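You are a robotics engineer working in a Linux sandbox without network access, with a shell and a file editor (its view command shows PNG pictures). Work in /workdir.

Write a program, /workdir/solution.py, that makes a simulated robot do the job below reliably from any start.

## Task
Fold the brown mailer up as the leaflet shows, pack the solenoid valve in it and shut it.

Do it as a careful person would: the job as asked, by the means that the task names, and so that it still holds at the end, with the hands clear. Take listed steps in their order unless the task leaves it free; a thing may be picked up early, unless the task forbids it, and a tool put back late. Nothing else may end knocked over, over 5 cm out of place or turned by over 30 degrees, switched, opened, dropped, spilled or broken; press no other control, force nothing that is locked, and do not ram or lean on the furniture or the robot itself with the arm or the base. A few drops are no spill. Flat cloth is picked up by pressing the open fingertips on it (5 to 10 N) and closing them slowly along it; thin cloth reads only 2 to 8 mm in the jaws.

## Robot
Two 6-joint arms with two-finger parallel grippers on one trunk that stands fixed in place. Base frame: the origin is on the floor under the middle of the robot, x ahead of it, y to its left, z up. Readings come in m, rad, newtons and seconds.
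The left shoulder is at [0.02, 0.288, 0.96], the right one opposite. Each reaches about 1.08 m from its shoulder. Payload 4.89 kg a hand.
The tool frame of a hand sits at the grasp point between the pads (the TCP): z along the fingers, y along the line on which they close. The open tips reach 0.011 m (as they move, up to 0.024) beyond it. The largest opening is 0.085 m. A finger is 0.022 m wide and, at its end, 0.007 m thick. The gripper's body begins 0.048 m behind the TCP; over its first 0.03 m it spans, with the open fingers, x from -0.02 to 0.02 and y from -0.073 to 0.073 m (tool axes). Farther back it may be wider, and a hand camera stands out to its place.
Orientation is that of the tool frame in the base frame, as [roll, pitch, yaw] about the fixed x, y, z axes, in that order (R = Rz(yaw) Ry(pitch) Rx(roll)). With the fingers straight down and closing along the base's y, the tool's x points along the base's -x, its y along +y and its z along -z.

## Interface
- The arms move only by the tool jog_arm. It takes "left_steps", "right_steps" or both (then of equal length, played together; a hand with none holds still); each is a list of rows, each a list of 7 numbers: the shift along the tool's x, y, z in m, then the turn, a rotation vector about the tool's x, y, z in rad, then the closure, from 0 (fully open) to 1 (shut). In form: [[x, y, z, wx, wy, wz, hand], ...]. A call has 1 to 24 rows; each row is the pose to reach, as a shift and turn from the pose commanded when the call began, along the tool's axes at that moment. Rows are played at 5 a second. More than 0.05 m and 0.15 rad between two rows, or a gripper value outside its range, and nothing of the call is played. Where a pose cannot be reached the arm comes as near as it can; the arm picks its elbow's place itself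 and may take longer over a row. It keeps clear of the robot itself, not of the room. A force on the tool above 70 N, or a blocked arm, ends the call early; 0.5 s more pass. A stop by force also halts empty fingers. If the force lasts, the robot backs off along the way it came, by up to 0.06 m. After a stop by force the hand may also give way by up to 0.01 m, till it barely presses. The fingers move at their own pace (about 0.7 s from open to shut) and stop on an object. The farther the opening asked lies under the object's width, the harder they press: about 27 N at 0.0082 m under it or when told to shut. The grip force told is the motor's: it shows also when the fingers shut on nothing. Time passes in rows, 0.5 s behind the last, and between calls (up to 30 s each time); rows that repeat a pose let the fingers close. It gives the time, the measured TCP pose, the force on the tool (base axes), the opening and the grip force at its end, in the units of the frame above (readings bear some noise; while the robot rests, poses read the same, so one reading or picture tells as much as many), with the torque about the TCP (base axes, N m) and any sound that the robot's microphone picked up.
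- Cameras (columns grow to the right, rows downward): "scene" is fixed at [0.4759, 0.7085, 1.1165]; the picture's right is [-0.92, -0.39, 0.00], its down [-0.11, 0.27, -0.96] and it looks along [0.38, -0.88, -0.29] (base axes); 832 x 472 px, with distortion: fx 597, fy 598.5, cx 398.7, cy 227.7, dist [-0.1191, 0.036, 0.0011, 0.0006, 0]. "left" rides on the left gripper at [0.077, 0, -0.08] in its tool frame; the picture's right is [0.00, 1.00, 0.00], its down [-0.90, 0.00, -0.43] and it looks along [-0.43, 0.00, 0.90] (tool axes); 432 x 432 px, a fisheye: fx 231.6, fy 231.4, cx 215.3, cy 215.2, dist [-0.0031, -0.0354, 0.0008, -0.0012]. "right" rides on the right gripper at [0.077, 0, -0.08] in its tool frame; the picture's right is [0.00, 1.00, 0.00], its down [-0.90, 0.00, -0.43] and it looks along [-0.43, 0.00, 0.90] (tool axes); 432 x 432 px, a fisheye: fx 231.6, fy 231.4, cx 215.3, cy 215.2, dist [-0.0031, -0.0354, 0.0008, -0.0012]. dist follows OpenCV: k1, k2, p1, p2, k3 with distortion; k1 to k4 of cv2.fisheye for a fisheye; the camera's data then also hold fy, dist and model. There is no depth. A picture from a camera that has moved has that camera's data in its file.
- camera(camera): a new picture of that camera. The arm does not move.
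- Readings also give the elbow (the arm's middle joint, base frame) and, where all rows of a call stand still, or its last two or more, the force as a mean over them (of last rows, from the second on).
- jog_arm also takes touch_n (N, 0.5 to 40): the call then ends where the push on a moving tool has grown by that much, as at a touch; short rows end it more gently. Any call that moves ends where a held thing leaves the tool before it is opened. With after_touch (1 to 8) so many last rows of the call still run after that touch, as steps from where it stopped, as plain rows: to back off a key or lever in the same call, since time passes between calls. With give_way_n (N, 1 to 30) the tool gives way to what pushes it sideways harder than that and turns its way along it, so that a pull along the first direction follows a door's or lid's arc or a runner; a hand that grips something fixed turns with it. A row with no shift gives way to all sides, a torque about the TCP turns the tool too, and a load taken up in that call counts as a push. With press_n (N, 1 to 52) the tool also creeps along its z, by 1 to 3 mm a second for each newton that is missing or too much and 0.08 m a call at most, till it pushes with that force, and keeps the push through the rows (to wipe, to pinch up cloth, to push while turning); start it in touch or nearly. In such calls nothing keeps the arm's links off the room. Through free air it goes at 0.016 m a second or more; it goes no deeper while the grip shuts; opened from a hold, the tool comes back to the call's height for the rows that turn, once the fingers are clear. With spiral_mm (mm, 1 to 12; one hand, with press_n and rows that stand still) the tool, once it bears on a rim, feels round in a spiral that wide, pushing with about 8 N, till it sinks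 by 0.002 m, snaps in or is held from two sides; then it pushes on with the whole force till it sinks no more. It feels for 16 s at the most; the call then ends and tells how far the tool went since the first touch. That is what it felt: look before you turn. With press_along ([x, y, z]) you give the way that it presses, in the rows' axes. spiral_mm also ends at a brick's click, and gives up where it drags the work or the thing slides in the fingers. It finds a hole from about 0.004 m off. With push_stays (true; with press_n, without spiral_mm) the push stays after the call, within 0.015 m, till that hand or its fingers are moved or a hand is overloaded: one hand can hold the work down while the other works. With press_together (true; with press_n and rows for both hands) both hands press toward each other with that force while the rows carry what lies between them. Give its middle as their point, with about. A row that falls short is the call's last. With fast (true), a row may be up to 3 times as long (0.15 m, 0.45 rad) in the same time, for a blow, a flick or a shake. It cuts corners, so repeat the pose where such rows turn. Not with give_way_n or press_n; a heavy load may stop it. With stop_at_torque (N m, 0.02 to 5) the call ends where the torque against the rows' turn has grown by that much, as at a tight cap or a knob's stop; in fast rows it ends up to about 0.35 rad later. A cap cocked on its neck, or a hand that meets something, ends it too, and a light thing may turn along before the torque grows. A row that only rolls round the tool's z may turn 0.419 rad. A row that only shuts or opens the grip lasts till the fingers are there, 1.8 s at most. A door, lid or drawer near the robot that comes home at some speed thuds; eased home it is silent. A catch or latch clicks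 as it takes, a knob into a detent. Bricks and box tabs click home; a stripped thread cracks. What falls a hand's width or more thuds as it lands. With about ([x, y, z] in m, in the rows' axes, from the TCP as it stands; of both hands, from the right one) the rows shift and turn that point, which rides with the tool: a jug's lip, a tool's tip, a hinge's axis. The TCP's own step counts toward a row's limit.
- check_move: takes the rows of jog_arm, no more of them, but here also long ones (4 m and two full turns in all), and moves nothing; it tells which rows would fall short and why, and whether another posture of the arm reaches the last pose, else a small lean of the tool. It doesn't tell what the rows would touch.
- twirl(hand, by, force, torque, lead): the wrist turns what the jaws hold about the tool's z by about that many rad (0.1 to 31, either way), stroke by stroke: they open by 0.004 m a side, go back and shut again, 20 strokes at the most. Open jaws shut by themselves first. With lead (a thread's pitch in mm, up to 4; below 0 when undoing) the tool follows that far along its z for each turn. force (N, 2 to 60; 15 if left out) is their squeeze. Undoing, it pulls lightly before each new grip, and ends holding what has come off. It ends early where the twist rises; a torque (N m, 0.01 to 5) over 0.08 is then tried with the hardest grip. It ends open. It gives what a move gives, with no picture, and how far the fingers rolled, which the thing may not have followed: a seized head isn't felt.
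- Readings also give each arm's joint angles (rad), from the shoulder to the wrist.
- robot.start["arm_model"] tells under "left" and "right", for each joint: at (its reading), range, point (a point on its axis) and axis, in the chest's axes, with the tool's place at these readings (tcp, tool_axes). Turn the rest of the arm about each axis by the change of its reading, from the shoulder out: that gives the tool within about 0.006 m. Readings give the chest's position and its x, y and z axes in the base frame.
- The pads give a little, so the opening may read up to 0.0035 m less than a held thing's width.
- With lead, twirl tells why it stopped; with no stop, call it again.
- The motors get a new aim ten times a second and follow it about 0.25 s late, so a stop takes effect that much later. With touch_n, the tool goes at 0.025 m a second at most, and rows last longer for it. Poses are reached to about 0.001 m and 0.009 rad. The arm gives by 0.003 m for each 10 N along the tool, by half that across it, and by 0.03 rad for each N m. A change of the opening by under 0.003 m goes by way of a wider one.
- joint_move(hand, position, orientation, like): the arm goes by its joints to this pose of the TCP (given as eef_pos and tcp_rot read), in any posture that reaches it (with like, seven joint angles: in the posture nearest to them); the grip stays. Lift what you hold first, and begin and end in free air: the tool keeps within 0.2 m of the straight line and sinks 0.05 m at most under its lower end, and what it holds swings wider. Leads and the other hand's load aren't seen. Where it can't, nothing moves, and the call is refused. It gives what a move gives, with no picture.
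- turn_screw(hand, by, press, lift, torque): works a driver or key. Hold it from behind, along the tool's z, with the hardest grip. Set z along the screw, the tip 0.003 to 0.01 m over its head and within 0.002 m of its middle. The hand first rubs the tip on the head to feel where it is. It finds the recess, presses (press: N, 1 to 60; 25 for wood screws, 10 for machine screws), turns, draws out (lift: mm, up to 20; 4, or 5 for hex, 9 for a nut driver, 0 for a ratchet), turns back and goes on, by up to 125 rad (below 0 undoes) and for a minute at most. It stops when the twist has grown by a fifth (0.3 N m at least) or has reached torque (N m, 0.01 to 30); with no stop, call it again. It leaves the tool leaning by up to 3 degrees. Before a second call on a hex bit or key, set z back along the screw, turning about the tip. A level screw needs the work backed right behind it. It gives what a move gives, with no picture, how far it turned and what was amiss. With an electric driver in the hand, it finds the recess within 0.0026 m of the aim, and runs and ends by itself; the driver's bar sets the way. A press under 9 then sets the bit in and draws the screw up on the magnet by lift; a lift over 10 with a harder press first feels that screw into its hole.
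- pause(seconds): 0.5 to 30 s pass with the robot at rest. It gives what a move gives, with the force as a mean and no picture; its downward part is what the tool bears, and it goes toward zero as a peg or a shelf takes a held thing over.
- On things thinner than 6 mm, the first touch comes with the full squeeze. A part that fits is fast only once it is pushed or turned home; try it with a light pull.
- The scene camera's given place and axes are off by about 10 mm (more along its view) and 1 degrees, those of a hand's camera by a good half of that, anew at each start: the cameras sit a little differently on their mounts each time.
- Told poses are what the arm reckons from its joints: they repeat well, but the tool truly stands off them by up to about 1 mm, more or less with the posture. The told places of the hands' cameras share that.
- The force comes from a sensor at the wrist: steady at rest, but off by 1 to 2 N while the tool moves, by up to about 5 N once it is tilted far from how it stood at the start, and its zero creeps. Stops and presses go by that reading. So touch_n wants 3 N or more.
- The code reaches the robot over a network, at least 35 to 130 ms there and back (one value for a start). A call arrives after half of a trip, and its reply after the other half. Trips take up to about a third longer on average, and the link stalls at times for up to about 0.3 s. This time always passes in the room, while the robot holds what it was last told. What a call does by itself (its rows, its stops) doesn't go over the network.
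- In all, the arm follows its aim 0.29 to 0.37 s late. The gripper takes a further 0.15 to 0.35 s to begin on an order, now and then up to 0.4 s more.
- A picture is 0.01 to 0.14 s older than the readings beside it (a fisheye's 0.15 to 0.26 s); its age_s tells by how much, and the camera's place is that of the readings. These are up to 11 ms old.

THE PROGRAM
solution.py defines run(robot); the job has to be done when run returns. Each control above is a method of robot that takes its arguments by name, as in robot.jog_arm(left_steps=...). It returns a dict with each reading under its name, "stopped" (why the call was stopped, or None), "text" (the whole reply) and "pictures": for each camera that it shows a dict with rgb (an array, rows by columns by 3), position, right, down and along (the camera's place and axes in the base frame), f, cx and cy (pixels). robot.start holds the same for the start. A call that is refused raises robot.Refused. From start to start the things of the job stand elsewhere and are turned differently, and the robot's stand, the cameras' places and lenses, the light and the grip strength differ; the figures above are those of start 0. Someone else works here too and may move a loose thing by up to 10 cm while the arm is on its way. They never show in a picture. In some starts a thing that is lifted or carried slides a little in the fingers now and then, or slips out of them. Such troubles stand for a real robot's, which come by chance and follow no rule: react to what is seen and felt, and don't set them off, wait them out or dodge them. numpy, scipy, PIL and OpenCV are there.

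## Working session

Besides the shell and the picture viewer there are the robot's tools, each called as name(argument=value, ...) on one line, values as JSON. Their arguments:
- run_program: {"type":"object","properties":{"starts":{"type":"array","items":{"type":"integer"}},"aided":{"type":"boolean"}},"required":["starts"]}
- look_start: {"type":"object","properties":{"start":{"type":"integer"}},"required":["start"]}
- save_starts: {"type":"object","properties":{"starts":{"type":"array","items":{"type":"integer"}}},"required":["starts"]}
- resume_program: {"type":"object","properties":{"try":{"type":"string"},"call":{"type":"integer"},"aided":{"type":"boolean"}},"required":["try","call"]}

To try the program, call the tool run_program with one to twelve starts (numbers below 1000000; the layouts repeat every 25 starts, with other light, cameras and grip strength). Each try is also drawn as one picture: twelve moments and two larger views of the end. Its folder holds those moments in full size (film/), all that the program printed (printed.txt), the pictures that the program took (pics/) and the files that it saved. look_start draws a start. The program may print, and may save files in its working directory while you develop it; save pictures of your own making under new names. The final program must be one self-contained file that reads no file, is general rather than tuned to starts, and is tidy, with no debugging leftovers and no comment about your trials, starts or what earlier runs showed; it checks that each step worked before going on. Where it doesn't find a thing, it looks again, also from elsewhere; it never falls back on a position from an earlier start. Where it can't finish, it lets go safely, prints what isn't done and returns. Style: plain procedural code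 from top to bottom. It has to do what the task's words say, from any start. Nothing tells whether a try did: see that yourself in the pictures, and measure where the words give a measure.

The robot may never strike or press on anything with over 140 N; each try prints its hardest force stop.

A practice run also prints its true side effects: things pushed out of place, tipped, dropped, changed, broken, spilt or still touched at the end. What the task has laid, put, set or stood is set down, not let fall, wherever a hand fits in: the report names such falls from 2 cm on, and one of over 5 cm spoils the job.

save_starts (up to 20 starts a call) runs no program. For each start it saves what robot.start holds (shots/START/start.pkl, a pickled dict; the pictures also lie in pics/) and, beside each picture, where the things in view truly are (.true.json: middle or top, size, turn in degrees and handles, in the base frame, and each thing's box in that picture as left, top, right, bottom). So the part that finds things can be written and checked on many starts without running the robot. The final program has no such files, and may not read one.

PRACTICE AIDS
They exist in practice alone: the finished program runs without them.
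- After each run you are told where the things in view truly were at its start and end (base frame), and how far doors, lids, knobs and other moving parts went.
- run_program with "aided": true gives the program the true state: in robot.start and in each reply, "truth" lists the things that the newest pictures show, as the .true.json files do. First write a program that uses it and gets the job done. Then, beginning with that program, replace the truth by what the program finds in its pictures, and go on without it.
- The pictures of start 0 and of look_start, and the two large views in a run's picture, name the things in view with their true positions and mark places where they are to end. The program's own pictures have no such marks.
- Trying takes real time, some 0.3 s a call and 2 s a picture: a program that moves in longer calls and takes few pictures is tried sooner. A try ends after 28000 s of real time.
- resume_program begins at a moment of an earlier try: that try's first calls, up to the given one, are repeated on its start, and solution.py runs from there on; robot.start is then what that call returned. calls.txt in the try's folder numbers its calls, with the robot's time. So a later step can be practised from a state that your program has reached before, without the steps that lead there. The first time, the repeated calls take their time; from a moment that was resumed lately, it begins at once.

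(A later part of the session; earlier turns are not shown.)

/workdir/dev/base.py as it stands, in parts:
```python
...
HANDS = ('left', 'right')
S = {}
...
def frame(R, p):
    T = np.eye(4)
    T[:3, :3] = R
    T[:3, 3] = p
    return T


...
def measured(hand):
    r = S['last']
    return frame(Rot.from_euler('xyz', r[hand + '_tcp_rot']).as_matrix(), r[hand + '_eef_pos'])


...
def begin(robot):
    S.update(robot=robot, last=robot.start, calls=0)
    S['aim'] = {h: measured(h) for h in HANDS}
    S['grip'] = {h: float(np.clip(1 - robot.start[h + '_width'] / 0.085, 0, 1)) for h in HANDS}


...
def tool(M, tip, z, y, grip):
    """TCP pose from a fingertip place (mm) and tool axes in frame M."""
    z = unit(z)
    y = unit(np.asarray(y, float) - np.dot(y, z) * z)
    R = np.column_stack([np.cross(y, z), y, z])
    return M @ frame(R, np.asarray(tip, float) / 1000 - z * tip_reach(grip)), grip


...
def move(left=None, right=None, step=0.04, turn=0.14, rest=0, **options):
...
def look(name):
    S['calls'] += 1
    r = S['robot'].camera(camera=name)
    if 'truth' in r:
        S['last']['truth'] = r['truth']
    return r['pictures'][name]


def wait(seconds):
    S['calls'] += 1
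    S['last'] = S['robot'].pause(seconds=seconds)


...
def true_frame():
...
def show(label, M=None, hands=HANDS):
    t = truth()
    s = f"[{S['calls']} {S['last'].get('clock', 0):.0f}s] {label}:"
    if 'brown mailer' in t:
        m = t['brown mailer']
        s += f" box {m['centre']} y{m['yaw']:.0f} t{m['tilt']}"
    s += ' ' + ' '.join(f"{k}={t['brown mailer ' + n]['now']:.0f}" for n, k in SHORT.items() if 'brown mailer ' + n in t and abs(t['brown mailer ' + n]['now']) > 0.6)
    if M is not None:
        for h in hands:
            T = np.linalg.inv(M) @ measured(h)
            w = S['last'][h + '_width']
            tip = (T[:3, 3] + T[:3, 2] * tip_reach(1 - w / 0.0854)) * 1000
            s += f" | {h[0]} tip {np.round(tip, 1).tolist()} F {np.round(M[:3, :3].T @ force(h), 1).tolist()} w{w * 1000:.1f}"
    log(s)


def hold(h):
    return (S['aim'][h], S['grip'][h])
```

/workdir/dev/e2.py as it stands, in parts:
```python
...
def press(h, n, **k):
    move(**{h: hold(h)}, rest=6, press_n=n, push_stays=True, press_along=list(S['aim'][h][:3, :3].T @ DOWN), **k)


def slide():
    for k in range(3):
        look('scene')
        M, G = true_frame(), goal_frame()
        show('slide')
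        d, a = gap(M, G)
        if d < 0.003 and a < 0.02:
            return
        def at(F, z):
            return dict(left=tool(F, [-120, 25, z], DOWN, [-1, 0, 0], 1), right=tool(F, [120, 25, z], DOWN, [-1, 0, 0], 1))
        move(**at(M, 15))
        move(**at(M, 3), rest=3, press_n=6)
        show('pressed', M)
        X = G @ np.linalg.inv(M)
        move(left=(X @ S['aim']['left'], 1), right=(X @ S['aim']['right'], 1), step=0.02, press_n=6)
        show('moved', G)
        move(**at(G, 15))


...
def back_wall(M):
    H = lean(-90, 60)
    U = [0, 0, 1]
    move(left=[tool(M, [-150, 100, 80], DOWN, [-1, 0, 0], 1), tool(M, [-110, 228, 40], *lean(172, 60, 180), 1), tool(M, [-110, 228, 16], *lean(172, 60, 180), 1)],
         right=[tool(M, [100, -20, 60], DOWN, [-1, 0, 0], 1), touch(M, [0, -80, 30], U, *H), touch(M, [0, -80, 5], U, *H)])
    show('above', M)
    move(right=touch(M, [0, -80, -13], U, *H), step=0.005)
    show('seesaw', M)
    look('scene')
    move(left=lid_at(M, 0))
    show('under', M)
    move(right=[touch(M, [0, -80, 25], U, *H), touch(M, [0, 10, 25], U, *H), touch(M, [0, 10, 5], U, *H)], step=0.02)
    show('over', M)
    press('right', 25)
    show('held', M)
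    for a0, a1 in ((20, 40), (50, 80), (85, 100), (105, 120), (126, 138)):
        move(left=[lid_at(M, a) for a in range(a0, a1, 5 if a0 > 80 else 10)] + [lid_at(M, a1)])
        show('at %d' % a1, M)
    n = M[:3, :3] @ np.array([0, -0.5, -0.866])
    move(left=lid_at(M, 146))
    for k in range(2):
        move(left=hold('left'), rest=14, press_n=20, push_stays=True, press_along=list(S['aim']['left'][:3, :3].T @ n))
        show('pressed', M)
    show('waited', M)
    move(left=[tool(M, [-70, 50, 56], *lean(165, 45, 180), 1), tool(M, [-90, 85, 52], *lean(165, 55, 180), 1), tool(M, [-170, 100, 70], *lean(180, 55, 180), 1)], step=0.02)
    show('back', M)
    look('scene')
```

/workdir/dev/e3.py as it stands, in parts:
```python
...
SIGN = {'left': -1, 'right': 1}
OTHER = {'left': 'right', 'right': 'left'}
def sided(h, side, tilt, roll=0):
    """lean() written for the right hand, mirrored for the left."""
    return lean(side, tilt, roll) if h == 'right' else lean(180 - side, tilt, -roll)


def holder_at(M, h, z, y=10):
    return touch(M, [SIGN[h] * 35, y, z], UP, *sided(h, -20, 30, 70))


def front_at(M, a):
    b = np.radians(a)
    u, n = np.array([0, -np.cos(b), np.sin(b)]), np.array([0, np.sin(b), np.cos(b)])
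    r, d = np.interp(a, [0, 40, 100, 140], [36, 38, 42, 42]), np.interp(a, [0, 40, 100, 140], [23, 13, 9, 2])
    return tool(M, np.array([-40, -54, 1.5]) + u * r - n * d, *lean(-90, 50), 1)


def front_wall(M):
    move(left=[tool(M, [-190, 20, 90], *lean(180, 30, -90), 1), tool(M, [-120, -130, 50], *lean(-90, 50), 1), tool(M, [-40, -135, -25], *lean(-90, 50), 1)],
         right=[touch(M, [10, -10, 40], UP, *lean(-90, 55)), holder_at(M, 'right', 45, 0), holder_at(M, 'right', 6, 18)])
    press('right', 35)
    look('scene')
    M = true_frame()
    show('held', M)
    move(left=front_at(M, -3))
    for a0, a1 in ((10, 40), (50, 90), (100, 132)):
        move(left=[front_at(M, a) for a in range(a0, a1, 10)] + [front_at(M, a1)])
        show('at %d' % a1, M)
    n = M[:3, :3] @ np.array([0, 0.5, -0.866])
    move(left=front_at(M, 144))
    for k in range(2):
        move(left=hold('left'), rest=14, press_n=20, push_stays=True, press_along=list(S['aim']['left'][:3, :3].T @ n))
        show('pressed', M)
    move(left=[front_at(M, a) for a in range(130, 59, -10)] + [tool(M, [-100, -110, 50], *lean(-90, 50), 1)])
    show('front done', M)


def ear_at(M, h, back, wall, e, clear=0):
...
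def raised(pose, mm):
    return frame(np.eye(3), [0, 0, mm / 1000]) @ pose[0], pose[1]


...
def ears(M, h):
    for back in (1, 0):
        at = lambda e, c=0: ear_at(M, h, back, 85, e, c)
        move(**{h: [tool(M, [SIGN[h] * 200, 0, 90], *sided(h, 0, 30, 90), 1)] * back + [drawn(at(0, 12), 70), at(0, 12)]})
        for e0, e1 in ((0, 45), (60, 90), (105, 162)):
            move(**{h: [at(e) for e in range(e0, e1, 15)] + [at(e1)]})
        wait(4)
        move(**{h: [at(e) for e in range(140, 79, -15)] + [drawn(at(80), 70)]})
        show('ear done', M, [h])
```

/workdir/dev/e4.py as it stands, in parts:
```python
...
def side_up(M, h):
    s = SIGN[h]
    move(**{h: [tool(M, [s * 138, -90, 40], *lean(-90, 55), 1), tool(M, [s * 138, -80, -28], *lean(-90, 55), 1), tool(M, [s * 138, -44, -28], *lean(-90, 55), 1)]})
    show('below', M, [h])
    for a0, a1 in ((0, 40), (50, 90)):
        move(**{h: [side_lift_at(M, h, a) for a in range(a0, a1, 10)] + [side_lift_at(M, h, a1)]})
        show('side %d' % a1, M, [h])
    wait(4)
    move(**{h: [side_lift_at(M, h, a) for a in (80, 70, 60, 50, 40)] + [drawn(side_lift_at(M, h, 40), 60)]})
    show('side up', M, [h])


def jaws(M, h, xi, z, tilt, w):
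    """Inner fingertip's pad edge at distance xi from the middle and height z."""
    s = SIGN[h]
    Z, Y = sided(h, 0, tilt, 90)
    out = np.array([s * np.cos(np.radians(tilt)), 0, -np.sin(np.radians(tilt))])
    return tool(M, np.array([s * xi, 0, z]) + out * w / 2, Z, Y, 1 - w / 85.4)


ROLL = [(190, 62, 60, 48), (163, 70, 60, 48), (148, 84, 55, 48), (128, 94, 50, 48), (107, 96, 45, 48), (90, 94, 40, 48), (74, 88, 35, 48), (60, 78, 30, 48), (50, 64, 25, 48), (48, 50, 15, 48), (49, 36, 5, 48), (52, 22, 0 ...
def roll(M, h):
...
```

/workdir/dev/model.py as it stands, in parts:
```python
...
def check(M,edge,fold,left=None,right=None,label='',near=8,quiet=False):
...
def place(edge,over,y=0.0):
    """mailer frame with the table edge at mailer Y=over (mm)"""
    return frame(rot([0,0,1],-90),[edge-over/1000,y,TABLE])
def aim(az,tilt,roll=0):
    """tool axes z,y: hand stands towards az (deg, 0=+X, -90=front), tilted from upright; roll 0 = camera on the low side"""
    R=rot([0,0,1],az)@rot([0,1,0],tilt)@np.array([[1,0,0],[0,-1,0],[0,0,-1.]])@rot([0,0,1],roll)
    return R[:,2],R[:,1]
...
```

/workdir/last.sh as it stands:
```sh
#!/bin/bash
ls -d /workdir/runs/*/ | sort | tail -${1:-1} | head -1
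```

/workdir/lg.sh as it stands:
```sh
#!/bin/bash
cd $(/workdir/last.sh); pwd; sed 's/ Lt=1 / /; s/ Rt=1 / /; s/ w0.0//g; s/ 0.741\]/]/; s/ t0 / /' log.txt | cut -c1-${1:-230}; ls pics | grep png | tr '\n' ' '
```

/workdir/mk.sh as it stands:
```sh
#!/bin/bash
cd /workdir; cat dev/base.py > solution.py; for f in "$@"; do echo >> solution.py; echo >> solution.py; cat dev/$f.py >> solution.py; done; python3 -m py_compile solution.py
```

```bash
/workdir/lg.sh | tail -n +11 | sed 's/| r tip.*//'
```

```text
[12 36s] at 138: box [0.651, -0.001,] y-90 B=129 lid=2 tuck=1 | l tip [-65.9, 29.3, 40.0] F [-0.3, 4.2, -0.3] 
[14 41s] pressed: box [0.651, -0.001,] y-90 B=144 lid=-14 tuck=1 LBe=-21 RBe=-21 | l tip [-66.2, 19.8, 31.3] F [1.8, 7.8, 14.6] 
[15 45s] pressed: box [0.651, -0.001,] y-90 B=146 lid=-17 tuck=1 LBe=-27 RBe=-27 | l tip [-66.2, 18.8, 30.1] F [2.2, 8.1, 18.0] 
[15 45s] waited: box [0.651, -0.001,] y-90 B=146 lid=-17 tuck=1 LBe=-27 RBe=-27 | l tip [-66.2, 18.8, 30.1] F [2.2, 8.1, 18.0] 
[16 48s] back: box [0.651, -0.001,] y-90 B=84 lid=-2 LBe=-10 RBe=-10 Lw=2 | l tip [-169.6, 96.3, 61.2] F [2.3, 1.2, -1.5] 
[20 56s] held: box [0.646, -0.003,] y-90 B=81 lid=-2 LBe=-10 RBe=-10 Lw=1 | l tip [-42.6, -134.9, -31.4] F [-0.0, 1.1, 1.3] 
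[22 58s] at 40: box [0.647, -0.003,] y-90 F=31 B=81 lid=-2 LBe=-10 RBe=-10 | l tip [-40.5, -96.3, 8.8] F [-0.1, 0.2, -4.0] 
[23 60s] at 90: box [0.648, -0.003,] y-90 F=80 B=81 lid=-2 LBe=-10 RBe=-10 | l tip [-40.7, -69.0, 36.7] F [-0.9, -2.9, -0.7] 
[24 62s] at 132: box [0.648, -0.003,] y-90 F=126 B=81 lid=-2 LBe=-10 RBe=-10 | l tip [-40.3, -33.6, 30.5] F [1.5, -2.3, 2.2] 
[26 66s] pressed: box [0.648, -0.003,] y-91 F=141 B=81 lid=-2 LFe=-13 RFe=-13 LBe=-10 RBe=-10 | l tip [-40.5, -26.0, 24.8] F [-1.9, -8.1, 12.5] 
[27 70s] pressed: box [0.649, -0.003,] y-91 F=141 B=81 lid=-2 LFe=-14 RFe=-14 LBe=-10 RBe=-10 | l tip [-40.4, -25.6, 24.8] F [-2.4, -6.2, 14.7] 
[28 73s] front done: box [0.649, -0.003,] y-91 F=83 B=81 lid=-2 LBe=-10 RBe=-10 | l tip [-99.7, -108.1, 42.1] F [0.8, 1.8, 0.9] 
[35 89s] ear done: box [0.649, -0.003,] y-91 F=83 B=76 lid=-2 LBe=93 RBe=-10 Lw=1 | l tip [-145.3, 15.4, 68.6] F [0.7, 1.3, -0.2]
[41 102s] ear done: box [0.649, -0.003,] y-91 F=79 B=76 lid=-2 LFe=90 LBe=93 RBe=-10 Lw=1 | l tip [-131.9, -28.3, 78.3] F [0.3, 0.3, -0.3]
[43 104s] below: box [0.649, -0.003,] y-91 F=79 B=76 lid=-2 LFe=90 LBe=93 RBe=-10 | l tip [-137.5, -43.1, -36.5] F [0.4, 0.5, 1.2]
[44 106s] side 40: box [0.649, -0.003,] y-91 F=79 B=76 lid=-2 LFe=90 LBe=93 RBe=-10 Lo=33 | l tip [-141.7, -38.5, 4.2] F [0.4, -0.2, -1.0]
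[45 108s] side 90: box [0.649, -0.003,] y-91 F=79 B=76 lid=-2 LFe=90 LBe=93 RBe=-10 Lo=85 | l tip [-109.2, -33.3, 37.5] F [-1.5, 1.8, -0.5]
[47 114s] side up: box [0.649, -0.003,] y-91 F=79 B=76 lid=-2 LFe=90 LBe=93 RBe=-10 Lo=46 | l tip [-149.0, -85.7, 39.4] F [0.1, 2.1, 1.0]
[55 126s] roll (60, 78, 30, 48): box [0.649, -0.003,] y-91 F=79 B=76 lid=-2 LFe=115 LBe=109 RBe=-10 Lo=94 Lt=50 Li=12 Lw=1 | l tip [-81.1, 2.5, 58.2] F [-1.9, 0.8, 2.1] w48.1
[56 127s] roll (50, 64, 25, 48): box [0.649, -0.003,] y-91 F=79 B=77 lid=-2 LFe=115 LBe=110 RBe=-10 Lo=94 Lt=69 Li=20 Lw=1 | l tip [-71.5, 2.0, 46.9] F [-1.7, 1.0, 4.0] w48.7
[57 129s] roll (48, 50, 15, 48): box [0.649, -0.003,] y-91 F=78 B=76 lid=-2 LFe=112 LBe=109 RBe=-10 Lo=94 Lt=49 Li=65 Lw=1 | l tip [-70.0, 2.1, 38.3] F [1.5, -1.2, 7.1] w50.5
[58 130s] roll (49, 36, 5, 48): box [0.649, -0.003,] y-91 F=77 B=76 lid=-2 LFe=93 LBe=93 RBe=-10 Lo=90 Lt=57 Li=78 Lw=1 | l tip [-72.2, 2.0, 25.7] F [0.4, 0.3, 1.7] w49.3
[59 132s] roll (52, 22, 0, 48): box [0.649, -0.003,] y-91 F=77 B=77 lid=-2 LFe=89 LBe=88 RBe=-10 Lo=81 Lt=-2 Li=80 Lw=1 | l tip [-77.1, 1.5, 17.7] F [-4.0, -2.5, 6.2] w58.3
[61 133s] squeeze 36: box [0.65, -0.003,] y-91 F=77 B=77 lid=-2 LFe=89 LBe=88 RBe=-10 Lo=80 Lt=-3 Li=81 Lw=1 | l tip [-80.1, 1.7, 17.9] F [-1.5, -2.5, 7.5] w58.3
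[62 135s] squeeze 25: box [0.65, -0.003,] y-91 F=77 B=77 lid=-2 LFe=89 LBe=88 RBe=-10 Lo=76 Li=82 Lw=1 | l tip [-83.9, 1.5, 16.9] F [-1.2, -1.5, 4.0] w58.3
[63 136s] squeeze 16: box [0.65, -0.003,] y-91 F=77 B=77 lid=-2 LFe=89 LBe=88 RBe=-10 Lo=72 Lt=3 Li=82 Lw=1 | l tip [-87.7, 1.6, 16.1] F [-0.9, -0.9, 1.6] w58.3
[64 137s] squeeze 0: box [0.65, -0.003,] y-91 F=77 B=77 lid=-2 LFe=89 LBe=88 RBe=-10 Lo=69 Lt=6 Li=82 Lw=1 | l tip [-90.1, 1.5, 15.6] F [-0.3, -0.9, 0.6] w58.0
   ! 67 ['stopped in row 5 (left hand): the held thing left the tool; the commanded pose is now the measured one']
[67 143s] let go: box [0.649, -0.004,] y-91 F=77 B=76 lid=-2 LFe=89 LBe=88 RBe=-10 Lo=53 Lt=42 Li=64 Ro=1 Lw=1 | l tip [-90.2, 2.4, 60.4] F [-0.9, -0.7, 2.7] w40.3
020_scene.png 024_scene.png 041_scene.png 045_scene.png 056_scene.png 073_scene.png 095_scene.png 100_scene.png 103_scene.png 
```

```bash
cd /workdir
python3 - <<'E'
s=open('/workdir/dev/e2.py').read()
i=s.index("    n = M[:3, :3] @ np.array([0, -0.5"); j=s.index("    show('waited'")
s=s[:i]+"    wait(4)\n"+s[j:]
s=s.replace("(126, 138))","(126, 145))").replace("        move(**at(G, 15))","        move(**at(G, 15), rest=1)\n        S['aim'] = {h: measured(h) for h in HANDS}")
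s=s.replace("        show('at %d' % a1, M)\n","")
s=s.replace("def slide():","""def let_go(h, mm=25):
    move(**{h: (S['aim'][h] @ frame(np.eye(3), [0, 0, 0]), S['grip'][h]) and (frame(np.eye(3), [0, 0, mm / 1000]) @ S['aim'][h], S['grip'][h])}, rest=1)
    S['aim'][h] = measured(h)


def slide():""")
open('/workdir/dev/e2.py','w').write(s)
s=open('/workdir/dev/e3.py').read()
i=s.index("    n = M[:3, :3] @ np.array([0, 0.5"); j=s.index("    move(left=[front_at(M, a) for a in range(130")
s=s[:i]+"    wait(4)\n"+s[j:]
s=s.replace("(100, 132)","(100, 141)").replace("        show('at %d' % a1, M)\n","").replace("    wait(4)\n    move(left=[front","    wait(4)\n    show('front', M)\n    move(left=[front")
s=s.replace("def front_wall(M):\n","def front_wall(M):\n    let_go('right')\n").replace("ear_at(M, h, back, 85, e, c)","ear_at(M, h, back, 78, e, c)").replace("press('right', 35)","press('right', 30)")
open('/workdir/dev/e3.py','w').write(s)
s=open('/workdir/dev/e4.py').read()
s=s[:s.index('def run')]+'''def swap(M, h):
    """h takes the hold over"""
    o = OTHER[h]
    let_go(o, 60)
    move(**{o: [tool(M, [SIGN[o] * 120, -20, 110], *sided(o, -20, 30, 70), 1), tool(M, [SIGN[o] * 190, -40, 110], *sided(o, -20, 30, 70), 1)],
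            h: [raised(hold(h), 30), holder_at(M, h, 100, 0), holder_at(M, h, 6, 5)]})
    press(h, 25)
    look('scene')
    show('swapped', M)
    return true_frame()


def on_ears(M, h):
    s = SIGN[h]
    at = lambda z, w: tool(M, [s * 90, 0, z], *sided(h, 0, 0, 0), 1 - w / 85.4)
    let_go(h, 70)
    move(**{h: [at(100, 42), at(62, 42)]}, rest=1)
    show('over ears', M, [h])
    for z, w in ((54, 42), (50, 32), (46, 22), (43, 12)):
        move(**{h: at(z, w)}, rest=1)
        show('ears %d' % z, M, [h])
    press(h, 20)
    show('ears pressed', M, [h])
    look('scene')


def run(robot):
    begin(robot)
    look('scene')
    back_wall(true_frame())
    front_wall(true_frame())
    look('scene')
    ears(true_frame(), 'left')
    M = swap(true_frame(), 'left')
    ears(M, 'right')
    side_up(M, 'right')
    M = swap(M, 'right')
    side_up(M, 'left')
    on_ears(M, 'right')
    roll(true_frame(), 'left')
'''
s=s.replace("        show('side %d' % a1, M, [h])\n","").replace("    show('below', M, [h])\n","")
open('/workdir/dev/e4.py','w').write(s)
E
./mk.sh e2 e3 e4
cat > tmp/t1.py <<'E'
exec(open('/workdir/dev/model.py').read())
for n in (2,3,4): exec(open(f'/workdir/dev/e{n}.py').read())
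for edge in (0.55,0.68):
    M=place(edge,-30)
    f0={'back':90,'front':90,'left back ear':90,'left front ear':90,'right back ear':90,'right front ear':90,'right outer':46}
    H=tool(M,[90,0,43],*sided('right',0,0,0),1-12/85.4)
    check(M,edge,{**f0,'left outer':90,'left top':80,'left inner':60},jaws(M,'left',*ROLL[-1]),H,label=f'end',near=9); print(Q)
E
python3 tmp/t1.py
```

```text
end l:bbox~lid -4 | l:bbox~flap -4 | l:pad+~left front ear 8 | l:pad+~left back ear 8 | l:pad+~left outer 5 | l:pad+~left top 5 | l:pad-~left inner 2 | l:bbox~left wing -4 | r:coupler-~lid -7 | r:pad+~right front ear -2 | r:pad-~right back ear -2 | r:coupler-~right wing -8
{'left': array([0.36788521, 0.60000547, 1.78552903, 2.38562292, 1.57082998,
       0.36781573]), 'right': array([ 0.34623661,  0.54572335,  1.79814571,  2.34388684,  1.57077366,
       -1.22469956])}
end l:bbox~lid -4 | l:bbox~flap -4 | l:pad+~left front ear 8 | l:pad+~left back ear 8 | l:pad+~left outer 5 | l:pad+~left top 5 | l:pad-~left inner 2 | l:bbox~left wing -4 | r:coupler-~lid -7 | r:pad+~right front ear -2 | r:pad-~right back ear -2 | r:coupler-~right wing -8
{'left': array([0.30357369, 0.80229191, 1.39505218, 2.19742044, 1.57083034,
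       0.30350309]), 'right': array([ 0.28498465,  0.75677581,  1.40827952,  2.1650859 ,  1.57077164,
       -1.28595223])}
```

resume_program(try="014_start7", call=15, aided=true)

```text
start 7: the program ran to its end; ended at 204 s after 97 calls; force stops 0; side effects: mailer right front ear is still touched; mailer right back ear is still touched; mailer right dust is still touched; picture: runs/019_start7/film.png
truly, at the start (base frame, m): brown mailer middle [0.755, -0.081, 0.741], turned -88.0 degrees; solenoid valve middle [0.885, -0.391, 0.753], turned -27.0 degrees; brown mailer inside top [0.759, -0.081, 0.743], turned -88.0 degrees; brown mailer left front ear middle [0.67, 0.029, 0.741], turned to -0.0 degrees (shut 90.0, open 0.0); brown mailer left wall top middle [0.748, 0.071, 0.741], turned to 0.0 degrees (shut 90.0, open 0.0); brown mailer left inner wall middle [0.747, 0.101, 0.741], turned to 0.0 degrees (shut 90.0, open 0.0); brown mailer left outer wall middle [0.75, 0.04, 0.741], turned to -0.0 degrees (shut 90.0, open 0.0); brown mailer front wall middle [0.674, -0.084, 0.741], turned to 0.0 degrees (shut 90.0, open 0.0); brown mailer right front ear middle [0.68, -0.198, 0.741], turned to -0.0 degrees (shut 90.0, open 0.0); brown mailer right inner wall middle [0.763, -0.263, 0.741], turned to 0.0 degrees (shut 90.0, open 0.0); brown mailer right wall top middle [0.761, -0.232, 0.741], turned to 0.0 degrees (shut 90.0, open 0.0); brown mailer left back ear middle [0.83, 0.036, 0.741], turned to 0.0 degrees (shut 90.0, open 0.0); brown mailer right outer wall middle [0.76, -0.202, 0.741], turned to -0.0 degrees (shut 90.0, open 0.0); brown mailer back wall middle [0.836, -0.077, 0.741], turned to -0.0 degrees (shut 90.0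, open 0.0); brown mailer left lid wing middle [0.913, 0.028, 0.741], turned to 0.0 degrees (shut 90.0, open 0.0)
truly, at the end (base frame, m): brown mailer middle [0.652, -0.002, 0.742], turned -92.0 degrees; solenoid valve middle [0.885, -0.391, 0.753], turned -27.0 degrees; brown mailer inside top [0.656, -0.002, 0.743], turned -92.0 degrees; brown mailer right back ear middle [0.679, -0.093, 0.767], turned to 89.5 degrees (shut 90.0, open 0.0); brown mailer right front ear middle [0.62, -0.091, 0.767], turned to 90.5 degrees (shut 90.0, open 0.0); brown mailer right outer wall middle [0.649, -0.115, 0.761], turned to 46.2 degrees (shut 90.0, open 0.0); brown mailer left inner wall middle [0.655, 0.1, 0.804], turned to 63.5 degrees (shut 90.0, open 0.0); brown mailer right wall top middle [0.648, -0.136, 0.784], turned to 0.6 degrees (shut 90.0, open 0.0); brown mailer left lid wing middle [0.717, 0.097, 0.85], turned to -1.5 degrees (shut 90.0, open 0.0); brown mailer right inner wall middle [0.647, -0.157, 0.805], turned to -0.0 degrees (shut 90.0, open 0.0); brown mailer left wall top middle [0.656, 0.125, 0.789], turned to 39.6 degrees (shut 90.0, open 0.0); brown mailer right lid wing middle [0.711, -0.107, 0.849], turned to -1.9 degrees (shut 90.0, open 0.0); brown mailer left back ear middle [0.685, 0.087, 0.768], turned to 88.6 degrees (shut 90.0, open 0.0); brown mailer left outer wall middle [0.656, 0.108, 0.764], turned to 51.7 degrees (shut 90.0, open 0.0); brown mailer left front ear middle [0.625, 0.089, 0.768], turned to 89.1 degrees (shut 90.0, open 0.0); brown mailer back wall middle [0.705, -0.004, 0.77], turned to 91.5 degrees (shut 90.0, open 0.0)
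truly, parts that move: brown mailer left front ear turns from 90 (shut) to 0 (open) degrees: -0 at the start, -0 to 155.6 on the way, 89.1 at the end; brown mailer left wall top turns from 90 (shut) to 0 (open) degrees: 0 at the start, 0 to 69.3 on the way, 39.6 at the end; brown mailer left inner wall turns from 90 (shut) to 0 (open) degrees: 0 at the start, 0 to 110.9 on the way, 63.5 at the end; brown mailer left outer wall turns from 90 (shut) to 0 (open) degrees: -0 at the start, -0 to 90.3 on the way, 51.7 at the end; brown mailer front wall turns from 90 (shut) to 0 (open) degrees: 0 at the start, -0.5 to 133.2 on the way, 92.7 at the end; brown mailer right front ear turns from 90 (shut) to 0 (open) degrees: -0 at the start, -0 to 158 on the way, 90.5 at the end; brown mailer right inner wall turns from 90 (shut) to 0 (open) degrees: 0 at the start, 0 to 0 on the way, -0 at the end; brown mailer right wall top turns from 90 (shut) to 0 (open) degrees: 0 at the start, 0 to 0.9 on the way, 0.6 at the end
```

```bash
/workdir/lg.sh | tail -n +8 
```

```text
[14 43s] back: box [0.651, -0.001,] y-90 B=75 lid=1 LBe=-1 RBe=-1 Lw=2 | l tip [-169.6, 99.4, 69.9] F [1.0, 1.2, -1.1] | r tip [-0.0, 11.3, 12.0] F [7.1, -1.2, 25.9]
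[19 53s] held: box [0.651, -0.001,] y-90 B=75 lid=1 LBe=-1 RBe=-1 Lw=2 | l tip [-41.2, -135.7, -23.8] F [-0.1, 0.9, 1.0] | r tip [34.9, 18.6, 4.8] F [2.9, -3.6, 20.6]
[24 64s] front: box [0.653, -0.001,] y-91 F=133 B=74 lid=1 LBe=-1 RBe=-1 | l tip [-40.4, -24.1, 33.1] F [-0.8, -1.8, 5.5] | r tip [35.1, 19.9, 4.7] F [2.1, -1.7, 29.2]
[25 67s] front done: box [0.653, -0.001,] y-91 F=76 B=74 lid=1 LBe=-1 RBe=-1 | l tip [-100.7, -110.2, 50.5] F [0.4, 1.5, 1.1] | r tip [35.1, 19.9, 4.7] F [1.7, -1.2, 29.5]
[32 84s] ear done: box [0.653, -0.001,] y-91 F=76 B=67 lid=1 LBe=89 RBe=-1 Lw=1 | l tip [-146.6, 16.5, 81.8] F [0.3, 0.9, -0.6]
[38 97s] ear done: box [0.653, -0.001,] y-91 F=71 B=67 lid=1 LFe=90 LBe=89 RBe=-1 | l tip [-132.3, -33.3, 91.3] F [0.9, 0.6, -0.4]
[42 104s] swapped: box [0.652, -0.001,] y-91 F=72 B=67 lid=1 LFe=89 LBe=89 Lw=1 | l tip [-35.6, 5.3, 4.1] F [0.0, -0.4, 17.1] | r tip [189.6, -40.0, 110.7] F [1.3, 1.2, -1.0]
[48 118s] ear done: box [0.652, -0.001,] y-90 F=73 B=67 lid=1 LFe=89 LBe=88 RBe=90 | r tip [146.2, 15.9, 81.4] F [1.2, 1.0, -1.4]
[54 131s] ear done: box [0.652, -0.001,] y-90 F=73 B=67 lid=1 LFe=89 RFe=92 LBe=88 RBe=89 Lw=1 | r tip [132.1, -33.1, 90.2] F [0.3, 1.0, -0.9]
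[59 144s] side up: box [0.654, -0.002,] y-89 F=73 B=67 lid=1 LFe=89 RFe=92 LBe=88 Ro=47 Lw=1 | r tip [149.5, -87.7, 47.9] F [4.1, -0.3, -0.9]
[63 152s] swapped: box [0.65, -0.002,] y-91 F=75 B=67 lid=1 LFe=89 RFe=90 LBe=88 RBe=89 Ro=46 | l tip [-190.9, -40.3, 109.8] F [0.2, 0.8, -0.2] | r tip [34.1, 6.0, 4.6] F [1.4, -0.1, 17.2]
[68 165s] side up: box [0.652, -0.002,] y-92 F=75 B=67 lid=1 LFe=89 RFe=90 RBe=89 Lo=46 Ro=46 | l tip [-150.0, -87.9, 47.2] F [-0.3, 2.1, 1.0]
[70 170s] over ears: box [0.651, -0.002,] y-92 F=75 B=67 LFe=89 RFe=90 RBe=89 Lo=46 Ro=46 | r tip [89.7, 0.0, 62.0] F [0.2, -0.3, 0.6] w42.0
[71 171s] ears 54: box [0.651, -0.002, 0.742] y-92 F=75 B=68 LFe=89 RFe=90 RBe=89 Lo=46 Ro=46 | r tip [89.4, 0.2, 54.6] F [0.1, -0.9, 2.9] w42.0
[72 172s] ears 50: box [0.652, -0.003,] y-92 F=75 B=74 LFe=89 RFe=90 RBe=89 Lo=46 Ro=46 | r tip [89.7, 0.2, 51.5] F [0.0, -0.3, 3.2] w31.6
[73 174s] ears 46: box [0.652, -0.003,] y-92 F=81 B=81 LFe=89 RFe=90 RBe=89 Lo=46 Ro=46 | r tip [89.4, 0.5, 47.2] F [-0.1, -0.7, 4.1] w21.5
[74 175s] ears 43: box [0.652, -0.003,] y-92 F=85 B=85 LFe=89 RFe=90 RBe=89 Lo=46 Ro=46 | r tip [89.5, 0.2, 44.1] F [0.3, 0.1, 3.1] w11.3
[75 177s] ears pressed: box [0.652, -0.003,] y-92 F=93 B=92 lid=-12 LFe=89 RFe=90 RBe=89 Lo=46 Ro=46 Rw=-2 | r tip [89.4, 1.3, 36.8] F [0.8, -1.2, 13.5] w13.6
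[84 188s] roll (60, 78, 30, 48): box [0.652, -0.003,] y-92 B=92 LFe=90 RFe=90 LBe=90 RBe=90 Lo=90 Lt=42 Li=15 Ro=46 Lw=-2 Rw=-2 | l tip [-82.1, 0.5, 67.4] F [-2.4, -0.3, 1.1] w48.4
[85 190s] roll (50, 64, 25, 48): box [0.652, -0.003,] y-92 lid=-12 LFe=90 RFe=90 LBe=90 RBe=90 Lo=90 Lt=66 Li=15 Ro=46 Lw=-2 Rw=-2 | l tip [-72.8, -0.1, 54.9] F [-2.0, 0.3, 1.8] w48.4
[86 191s] roll (48, 50, 15, 48): box [0.652, -0.003,] y-92 B=92 LFe=90 RFe=91 LBe=90 RBe=90 Lo=90 Lt=68 Li=31 Ro=46 Lw=-2 Rw=-2 | l tip [-72.3, 0.6, 46.2] F [-1.4, -0.0, 4.5] w48.7
[87 192s] roll (49, 36, 5, 48): box [0.652, -0.003,] y-92 B=92 LFe=90 RFe=91 LBe=90 RBe=90 Lo=90 Lt=68 Li=51 Ro=46 Lw=-2 Rw=-2 | l tip [-73.3, 0.6, 35.8] F [0.1, 0.2, 3.3] w48.7
[88 193s] roll (52, 22, 0, 48): box [0.652, -0.003,] y-92 B=92 LFe=90 RFe=91 LBe=90 RBe=90 Lo=90 Lt=68 Li=67 Ro=46 Lw=-2 Rw=-2 | l tip [-76.2, 0.2, 22.8] F [0.3, -0.8, 2.6] w48.7
[90 195s] squeeze 36: box [0.652, -0.003,] y-92 B=92 LFe=90 RFe=91 LBe=90 RBe=90 Lo=90 Lt=68 Li=79 Ro=46 Lw=-2 Rw=-2 | l tip [-79.6, 0.1, 19.9] F [2.7, -0.3, 0.8] w36.0
[91 196s] squeeze 25: box [0.652, -0.002,] y-92 B=92 LFe=90 RFe=91 LBe=90 RBe=90 Lo=90 Lt=69 Li=91 Ro=46 Lw=-2 Rw=-2 | l tip [-84.7, 0.2, 19.7] F [2.4, 0.1, 0.3] w25.2
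[92 198s] squeeze 16: box [0.652, -0.002, 0.742] y-92 B=92 LFe=90 RFe=91 LBe=90 RBe=90 Lo=90 Lt=69 Li=101 Ro=46 Lw=-2 Rw=-2 | l tip [-87.5, 0.1, 19.6] F [2.0, 0.2, -0.4] w16.8
[93 199s] squeeze 0: box [0.652, -0.002, 0.742] y-92 B=92 LFe=90 RFe=91 LBe=90 RBe=90 Lo=90 Lt=69 Li=111 Ro=46 Lw=-2 Rw=-2 | l tip [-90.4, 0.2, 19.3] F [1.5, -0.0, 0.4] w9.3
[96 204s] let go: box [0.652, -0.002, 0.742] y-92 B=92 LFe=89 RFe=90 LBe=89 RBe=90 Lo=52 Lt=40 Li=64 Ro=46 Lw=-2 Rw=-2 | l tip [-90.6, -0.1, 86.8] F [0.5, -0.1, -0.5] w40.0
020_scene.png 024_scene.png 038_scene.png 043_scene.png 052_scene.png 073_scene.png 100_scene.png 115_scene.png 129_scene.png 134_scene.png 137_scene.png 
```

```bash
cd /workdir
sed -i '/^def run/,$d' dev/e4.py
cat > dev/x.py <<'E'
def run(robot):
    begin(robot)
    look('scene')
    M = true_frame()
    S['grip']['left'] = 1
    for k in range(5):
        move(left=raised(hold('left'), -3), rest=2)
        show('down', M, ['left'])
    look('scene')
    move(left=[(S['aim']['left'], 0.6)] * 4)
    show('open', M, ['left'])
    move(left=raised(hold('left'), 60))
    show('up', M, ['left'])
    look('scene')
E
./mk.sh e2 e3 e4 x; sed -n '88,92p;106,110p' runs/019_start7/calls.txt | tr '\n' ';'
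```

```text
88 174.0 s jog_arm;89 175.1 s jog_arm;90 177.2 s jog_arm;91 177.2 s camera;92 180.1 s jog_arm;106 196.2 s jog_arm;107 197.5 s jog_arm;108 198.8 s jog_arm;109 198.9 s camera;110 202.4 s pause;
```

resume_program(try="019_start7", call=108, aided=true)

```text
start 7: the program ran to its end; ended at 210 s after 10 calls; force stops 0; side effects: mailer right front ear is still touched; mailer right back ear is still touched; mailer left inner is still touched; mailer right dust is still touched; picture: runs/020_start7/film.png
truly, at the start (base frame, m): brown mailer middle [0.755, -0.081, 0.741], turned -88.0 degrees; solenoid valve middle [0.885, -0.391, 0.753], turned -27.0 degrees; brown mailer inside top [0.759, -0.081, 0.743], turned -88.0 degrees; brown mailer left front ear middle [0.67, 0.029, 0.741], turned to -0.0 degrees (shut 90.0, open 0.0); brown mailer left wall top middle [0.748, 0.071, 0.741], turned to 0.0 degrees (shut 90.0, open 0.0); brown mailer left inner wall middle [0.747, 0.101, 0.741], turned to 0.0 degrees (shut 90.0, open 0.0); brown mailer left outer wall middle [0.75, 0.04, 0.741], turned to -0.0 degrees (shut 90.0, open 0.0); brown mailer front wall middle [0.674, -0.084, 0.741], turned to 0.0 degrees (shut 90.0, open 0.0); brown mailer right front ear middle [0.68, -0.198, 0.741], turned to -0.0 degrees (shut 90.0, open 0.0); brown mailer right inner wall middle [0.763, -0.263, 0.741], turned to 0.0 degrees (shut 90.0, open 0.0); brown mailer right wall top middle [0.761, -0.232, 0.741], turned to 0.0 degrees (shut 90.0, open 0.0); brown mailer left back ear middle [0.83, 0.036, 0.741], turned to 0.0 degrees (shut 90.0, open 0.0); brown mailer right outer wall middle [0.76, -0.202, 0.741], turned to -0.0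 degrees (shut 90.0, open 0.0); brown mailer back wall middle [0.836, -0.077, 0.741], turned to -0.0 degrees (shut 90.0, open 0.0); brown mailer left lid wing middle [0.913, 0.028, 0.741], turned to 0.0 degrees (shut 90.0, open 0.0)
truly, at the end (base frame, m): brown mailer middle [0.652, -0.002, 0.742], turned -92.0 degrees; solenoid valve middle [0.885, -0.391, 0.753], turned -27.0 degrees; brown mailer inside top [0.656, -0.002, 0.743], turned -92.0 degrees; brown mailer left inner wall middle [0.655, 0.088, 0.802], turned to 68.5 degrees (shut 90.0, open 0.0); brown mailer right back ear middle [0.679, -0.093, 0.767], turned to 89.6 degrees (shut 90.0, open 0.0); brown mailer left wall top middle [0.656, 0.116, 0.795], turned to 40.9 degrees (shut 90.0, open 0.0); brown mailer right front ear middle [0.62, -0.091, 0.767], turned to 90.6 degrees (shut 90.0, open 0.0); brown mailer right outer wall middle [0.649, -0.115, 0.761], turned to 46.2 degrees (shut 90.0, open 0.0); brown mailer right wall top middle [0.648, -0.136, 0.784], turned to 0.5 degrees (shut 90.0, open 0.0); brown mailer left outer wall middle [0.656, 0.104, 0.767], turned to 62.3 degrees (shut 90.0, open 0.0); brown mailer left lid wing middle [0.717, 0.097, 0.85], turned to -1.5 degrees (shut 90.0, open 0.0); brown mailer right inner wall middle [0.647, -0.157, 0.805], turned to -0.0 degrees (shut 90.0, open 0.0); brown mailer left back ear middle [0.685, 0.087, 0.768], turned to 88.6 degrees (shut 90.0, open 0.0); brown mailer left front ear middle [0.626, 0.089, 0.768], turned to 89.1 degrees (shut 90.0, open 0.0); brown mailer right lid wing middle [0.711, -0.106, 0.849], turned to -1.9 degrees (shut 90.0, open 0.0); brown mailer back wall middle [0.706, -0.004, 0.77], turned to 91.4 degrees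 (shut 90.0, open 0.0)
truly, parts that move: brown mailer left front ear turns from 90 (shut) to 0 (open) degrees: -0 at the start, -0 to 155.6 on the way, 89.1 at the end; brown mailer left wall top turns from 90 (shut) to 0 (open) degrees: 0 at the start, 0 to 69.3 on the way, 40.9 at the end; brown mailer left inner wall turns from 90 (shut) to 0 (open) degrees: 0 at the start, 0 to 110.8 on the way, 68.5 at the end; brown mailer left outer wall turns from 90 (shut) to 0 (open) degrees: -0 at the start, -0 to 90.3 on the way, 62.3 at the end; brown mailer front wall turns from 90 (shut) to 0 (open) degrees: 0 at the start, -0.5 to 133.2 on the way, 92.7 at the end; brown mailer right front ear turns from 90 (shut) to 0 (open) degrees: -0 at the start, -0 to 158 on the way, 90.6 at the end; brown mailer right inner wall turns from 90 (shut) to 0 (open) degrees: 0 at the start, 0 to 0 on the way, -0 at the end; brown mailer right wall top turns from 90 (shut) to 0 (open) degrees: 0 at the start, 0 to 0.9 on the way, 0.5 at the end
```

```bash
/workdir/lg.sh | sed 's/LFe.*Lo=/Lo=/'
```

```text
/workdir/runs/020_start7
[2 200s] down: box [0.652, -0.002,] y-92 B=92 Lo=90 Lt=69 Li=111 Ro=46 Lw=-2 Rw=-2 | l tip [-89.6, 0.1, 19.2] F [0.5, -0.6, 5.1] w9.3
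[3 201s] down: box [0.652, -0.002,] y-92 B=92 Lo=90 Lt=69 Li=111 Ro=46 Lw=-2 Rw=-2 | l tip [-89.6, 0.2, 19.2] F [-0.3, -1.9, 10.4] w9.3
[4 203s] down: box [0.652, -0.002,] y-92 B=92 Lo=90 Lt=69 Li=111 Ro=46 Lw=-2 Rw=-2 | l tip [-89.5, 0.3, 19.1] F [-1.2, -3.9, 17.0] w9.3
[5 204s] down: box [0.652, -0.002,] y-92 B=92 Lo=90 Lt=69 Li=111 Ro=46 Lw=-2 Rw=-2 | l tip [-89.5, 0.3, 19.1] F [-2.0, -6.0, 23.6] w9.3
[6 205s] down: box [0.652, -0.002,] y-92 B=91 Lo=90 Lt=69 Li=111 Ro=46 Lw=-2 Rw=-2 | l tip [-89.5, 0.4, 19.1] F [-2.7, -7.5, 29.6] w9.3
[8 209s] open: box [0.652, -0.002,] y-92 B=91 Lo=88 Lt=61 Li=99 Ro=46 Lw=-2 Rw=-2 | l tip [-89.4, 1.0, 19.9] F [0.8, -0.2, 0.8] w34.5
[9 210s] up: box [0.652, -0.002, 0.742] y-92 B=91 Lo=62 Lt=41 Li=68 Ro=46 Lw=-2 Rw=-2 | l tip [-89.8, 0.0, 65.1] F [0.4, 0.4, 0.2] w33.9
137_scene.png 143_scene.png 146_scene.png 
```

```bash
cd /workdir; sed -i "s/for n, k in SHORT.items() if 'brown mailer ' + n in t and abs(t\['brown mailer ' + n\]\['now'\]) > 0.6/for n, k in SHORT.items() if 'brown mailer ' + n in t and abs(t['brown mailer ' + n]['now']) > 2.5/" dev/base.py
cat > dev/x.py <<'E'
def run(robot):
    begin(robot)
    M = true_frame()
    h = 'left'
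    move(**{h: [tool(M, [SIGN[h] * 220, -40, 80], *sided(h, -20, 55, 70), 1), jaws(M, h, *ROLL[0])]})
    move(**{h: [jaws(M, h, *k) for k in ROLL[1:10]]}, step=0.01)
    show('rolled', M)
    S['grip']['right'] = 1 - 12 / 85.4
    for k in range(8):
        move(right=raised(hold('right'), 2 if k < 2 else 1), rest=1)
        show('raise', M)
    move(left=jaws(M, h, *ROLL[10]), step=0.01)
    show('roll', M)
    move(left=jaws(M, h, *ROLL[11]), step=0.01)
    show('roll', M)
    for xi, w in ((62, 36), (72, 25), (80, 16), (90, 0)):
        move(**{h: jaws(M, h, xi, 20, 0, w)}, step=0.004, rest=2)
        show('squeeze %d' % w, M, [h])
    move(**{h: [jaws(M, h, 70, 20, 0, 40)] * 3 + [jaws(M, h, 70, 90, 10, 40)]})
    show('let go', M, [h])
    look('scene')
E
./mk.sh e2 e3 e4 x
```

```text
(no output)
```

resume_program(try="019_start7", call=90, aided=true)

```text
start 7: the program ran to its end; ended at 205 s after 18 calls; force stops 0; side effects: mailer right front ear is still touched; mailer right back ear is still touched; mailer right dust is still touched; picture: runs/021_start7/film.png
truly, at the start (base frame, m): brown mailer middle [0.755, -0.081, 0.741], turned -88.0 degrees; solenoid valve middle [0.885, -0.391, 0.753], turned -27.0 degrees; brown mailer inside top [0.759, -0.081, 0.743], turned -88.0 degrees; brown mailer left front ear middle [0.67, 0.029, 0.741], turned to -0.0 degrees (shut 90.0, open 0.0); brown mailer left wall top middle [0.748, 0.071, 0.741], turned to 0.0 degrees (shut 90.0, open 0.0); brown mailer left inner wall middle [0.747, 0.101, 0.741], turned to 0.0 degrees (shut 90.0, open 0.0); brown mailer left outer wall middle [0.75, 0.04, 0.741], turned to -0.0 degrees (shut 90.0, open 0.0); brown mailer front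 wall middle [0.674, -0.084, 0.741], turned to 0.0 degrees (shut 90.0, open 0.0); brown mailer right front ear middle [0.68, -0.198, 0.741], turned to -0.0 degrees (shut 90.0, open 0.0); brown mailer right inner wall middle [0.763, -0.263, 0.741], turned to 0.0 degrees (shut 90.0, open 0.0); brown mailer right wall top middle [0.761, -0.232, 0.741], turned to 0.0 degrees (shut 90.0, open 0.0); brown mailer left back ear middle [0.83, 0.036, 0.741], turned to 0.0 degrees (shut 90.0, open 0.0); brown mailer right outer wall middle [0.76, -0.202, 0.741], turned to -0.0 degrees (shut 90.0, open 0.0); brown mailer back wall middle [0.836, -0.077, 0.741], turned to -0.0 degrees (shut 90.0, open 0.0); brown mailer left lid wing middle [0.913, 0.028, 0.741], turned to 0.0 degrees (shut 90.0, open 0.0)
truly, at the end (base frame, m): brown mailer middle [0.653, -0.001, 0.741], turned -92.0 degrees; solenoid valve middle [0.885, -0.391, 0.753], turned -27.0 degrees; brown mailer inside top [0.657, -0.001, 0.743], turned -92.0 degrees; brown mailer right front ear middle [0.619, -0.091, 0.768], turned to 87.7 degrees (shut 90.0, open 0.0); brown mailer right back ear middle [0.681, -0.093, 0.768], turned to 86.9 degrees (shut 90.0, open 0.0); brown mailer right wall top middle [0.648, -0.135, 0.784], turned to 0.6 degrees (shut 90.0, open 0.0); brown mailer right outer wall middle [0.649, -0.114, 0.761], turned to 46.0 degrees (shut 90.0, open 0.0); brown mailer left wall top middle [0.656, 0.089, 0.797], turned to 78.6 degrees (shut 90.0, open 0.0); brown mailer left lid wing middle [0.718, 0.099, 0.849], turned to -1.4 degrees (shut 90.0, open 0.0); brown mailer right inner wall middle [0.648, -0.156, 0.806], turned to -0.0 degrees (shut 90.0, open 0.0); brown mailer left inner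 wall middle [0.656, 0.085, 0.771], turned to 100.5 degrees (shut 90.0, open 0.0); brown mailer right lid wing middle [0.712, -0.105, 0.849], turned to -1.7 degrees (shut 90.0, open 0.0); brown mailer left outer wall middle [0.656, 0.092, 0.769], turned to 89.6 degrees (shut 90.0, open 0.0); brown mailer left back ear middle [0.687, 0.088, 0.768], turned to 89.5 degrees (shut 90.0, open 0.0); brown mailer left front ear middle [0.625, 0.09, 0.768], turned to 89.5 degrees (shut 90.0, open 0.0); brown mailer lid middle [0.714, -0.003, 0.849], turned to -4.7 degrees (shut 90.0, open 0.0)
truly, parts that move: brown mailer left front ear turns from 90 (shut) to 0 (open) degrees: -0 at the start, -0 to 155.6 on the way, 89.5 at the end; brown mailer left wall top turns from 90 (shut) to 0 (open) degrees: 0 at the start, 0 to 99 on the way, 78.6 at the end; brown mailer left inner wall turns from 90 (shut) to 0 (open) degrees: 0 at the start, 0 to 110.7 on the way, 100.5 at the end; brown mailer left outer wall turns from 90 (shut) to 0 (open) degrees: -0 at the start, -0 to 90.3 on the way, 89.6 at the end; brown mailer front wall turns from 90 (shut) to 0 (open) degrees: 0 at the start, -0.5 to 133.2 on the way, 90 at the end; brown mailer right front ear turns from 90 (shut) to 0 (open) degrees: -0 at the start, -0 to 158 on the way, 87.7 at the end; brown mailer right inner wall turns from 90 (shut) to 0 (open) degrees: 0 at the start, 0 to 0 on the way, -0 at the end; brown mailer right wall top turns from 90 (shut) to 0 (open) degrees: 0 at the start, 0 to 0.9 on the way, 0.6 at the end
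```

```bash
/workdir/lg.sh | sed 's/LFe.*Lo=/Lo=/'
```

```text
/workdir/runs/021_start7
[2 186s] rolled: box [0.652, -0.003,] y-92 B=92 Lo=90 Lt=68 Li=33 Ro=46 | l tip [-71.3, 0.3, 45.4] F [-0.8, -0.4, 2.8] w48.4 | r tip [88.1, 0.7, 35.9] F [0.8, -2.0, 19.9] w13.9
[3 187s] raise: box [0.652, -0.003,] y-92 B=92 Lo=90 Lt=68 Li=32 Ro=46 | l tip [-71.3, 0.1, 45.0] F [-0.8, 0.6, 2.8] w48.4 | r tip [88.1, 0.6, 35.9] F [1.0, -0.8, 16.3] w13.6
[4 188s] raise: box [0.652, -0.003,] y-92 B=92 Lo=90 Lt=69 Li=33 Ro=46 | l tip [-71.1, -0.1, 44.5] F [-0.4, 0.2, 3.3] w48.4 | r tip [88.1, 0.4, 36.0] F [0.7, -0.4, 11.8] w13.6
[5 189s] raise: box [0.652, -0.003,] y-92 B=92 Lo=90 Lt=69 Li=33 Ro=46 | l tip [-71.2, 0.0, 44.4] F [-0.1, 0.1, 2.4] w48.4 | r tip [88.2, 0.5, 36.1] F [1.1, -1.3, 9.6] w13.3
[6 190s] raise: box [0.652, -0.003,] y-92 B=92 Lo=90 Lt=69 Li=33 Ro=46 | l tip [-71.2, 0.0, 44.3] F [-0.6, -0.2, 2.2] w48.4 | r tip [88.3, 0.1, 35.9] F [0.3, 0.1, 7.5] w13.3
[7 191s] raise: box [0.652, -0.003,] y-92 B=92 Lo=90 Lt=70 Li=33 Ro=46 | l tip [-71.1, 0.0, 44.2] F [0.0, -0.2, 1.8] w48.4 | r tip [88.3, 0.3, 36.1] F [0.7, -1.1, 5.5] w13.3
[8 192s] raise: box [0.652, -0.003,] y-92 B=90 Lo=90 Lt=70 Li=32 Ro=46 | l tip [-71.1, 0.0, 44.1] F [0.1, -0.5, 1.6] w48.4 | r tip [88.2, 0.5, 37.0] F [0.4, -0.8, 5.4] w12.8
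[9 194s] raise: box [0.652, -0.003,] y-92 B=90 Lo=90 Lt=71 Li=31 Ro=46 | l tip [-71.0, 0.0, 44.1] F [0.7, -0.6, 1.5] w48.4 | r tip [88.3, -0.2, 38.2] F [-0.1, -0.3, 5.3] w12.8
[10 195s] raise: box [0.652, -0.003,] y-92 B=89 Lo=90 Lt=71 Li=31 Ro=46 | l tip [-71.0, 0.0, 44.0] F [0.7, -0.5, 1.7] w48.4 | r tip [88.9, 0.0, 39.1] F [-0.8, -0.2, 4.7] w12.5
[11 197s] roll: box [0.652, -0.003,] y-92 B=88 Lo=90 Lt=89 Li=30 Ro=46 | l tip [-72.9, 0.3, 33.4] F [-0.4, 0.2, 2.0] w48.4 | r tip [89.0, 0.3, 39.3] F [0.3, -0.4, 5.5] w12.5
[12 198s] roll: box [0.652, -0.003,] y-92 B=88 Lo=90 Lt=99 Li=34 Ro=46 | l tip [-75.3, 0.7, 21.8] F [0.4, -0.5, 2.1] w48.4 | r tip [89.0, 0.3, 39.3] F [-0.1, -0.4, 5.9] w12.5
[13 199s] squeeze 36: box [0.652, -0.002,] y-92 B=88 Lo=90 Lt=99 Li=46 Ro=46 | l tip [-79.4, 0.5, 19.1] F [2.7, -0.2, 0.7] w36.0
[14 201s] squeeze 25: box [0.652, -0.002, 0.742] y-92 B=88 Lo=90 Lt=99 Li=58 Ro=46 | l tip [-83.8, 0.4, 18.7] F [3.0, 0.7, 0.2] w25.2
[15 202s] squeeze 16: box [0.653, 0.0, 0.742] y-92 F=90 Lo=89 Lt=90 Li=73 Ro=46 | l tip [-87.1, 0.4, 19.4] F [2.7, 0.6, 1.1] w20.3
[16 203s] squeeze 0: box [0.653, -0.001,] y-92 F=90 Lo=90 Lt=69 Li=111 Ro=46 | l tip [-91.8, 0.6, 19.6] F [-0.6, -0.1, 3.4] w9.3
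[17 205s] let go: box [0.653, -0.001,] y-92 lid=-5 Lo=90 Lt=79 Li=100 Ro=46 | l tip [-89.4, 0.2, 85.2] F [0.3, 0.4, 0.0] w39.7
137_scene.png 
```

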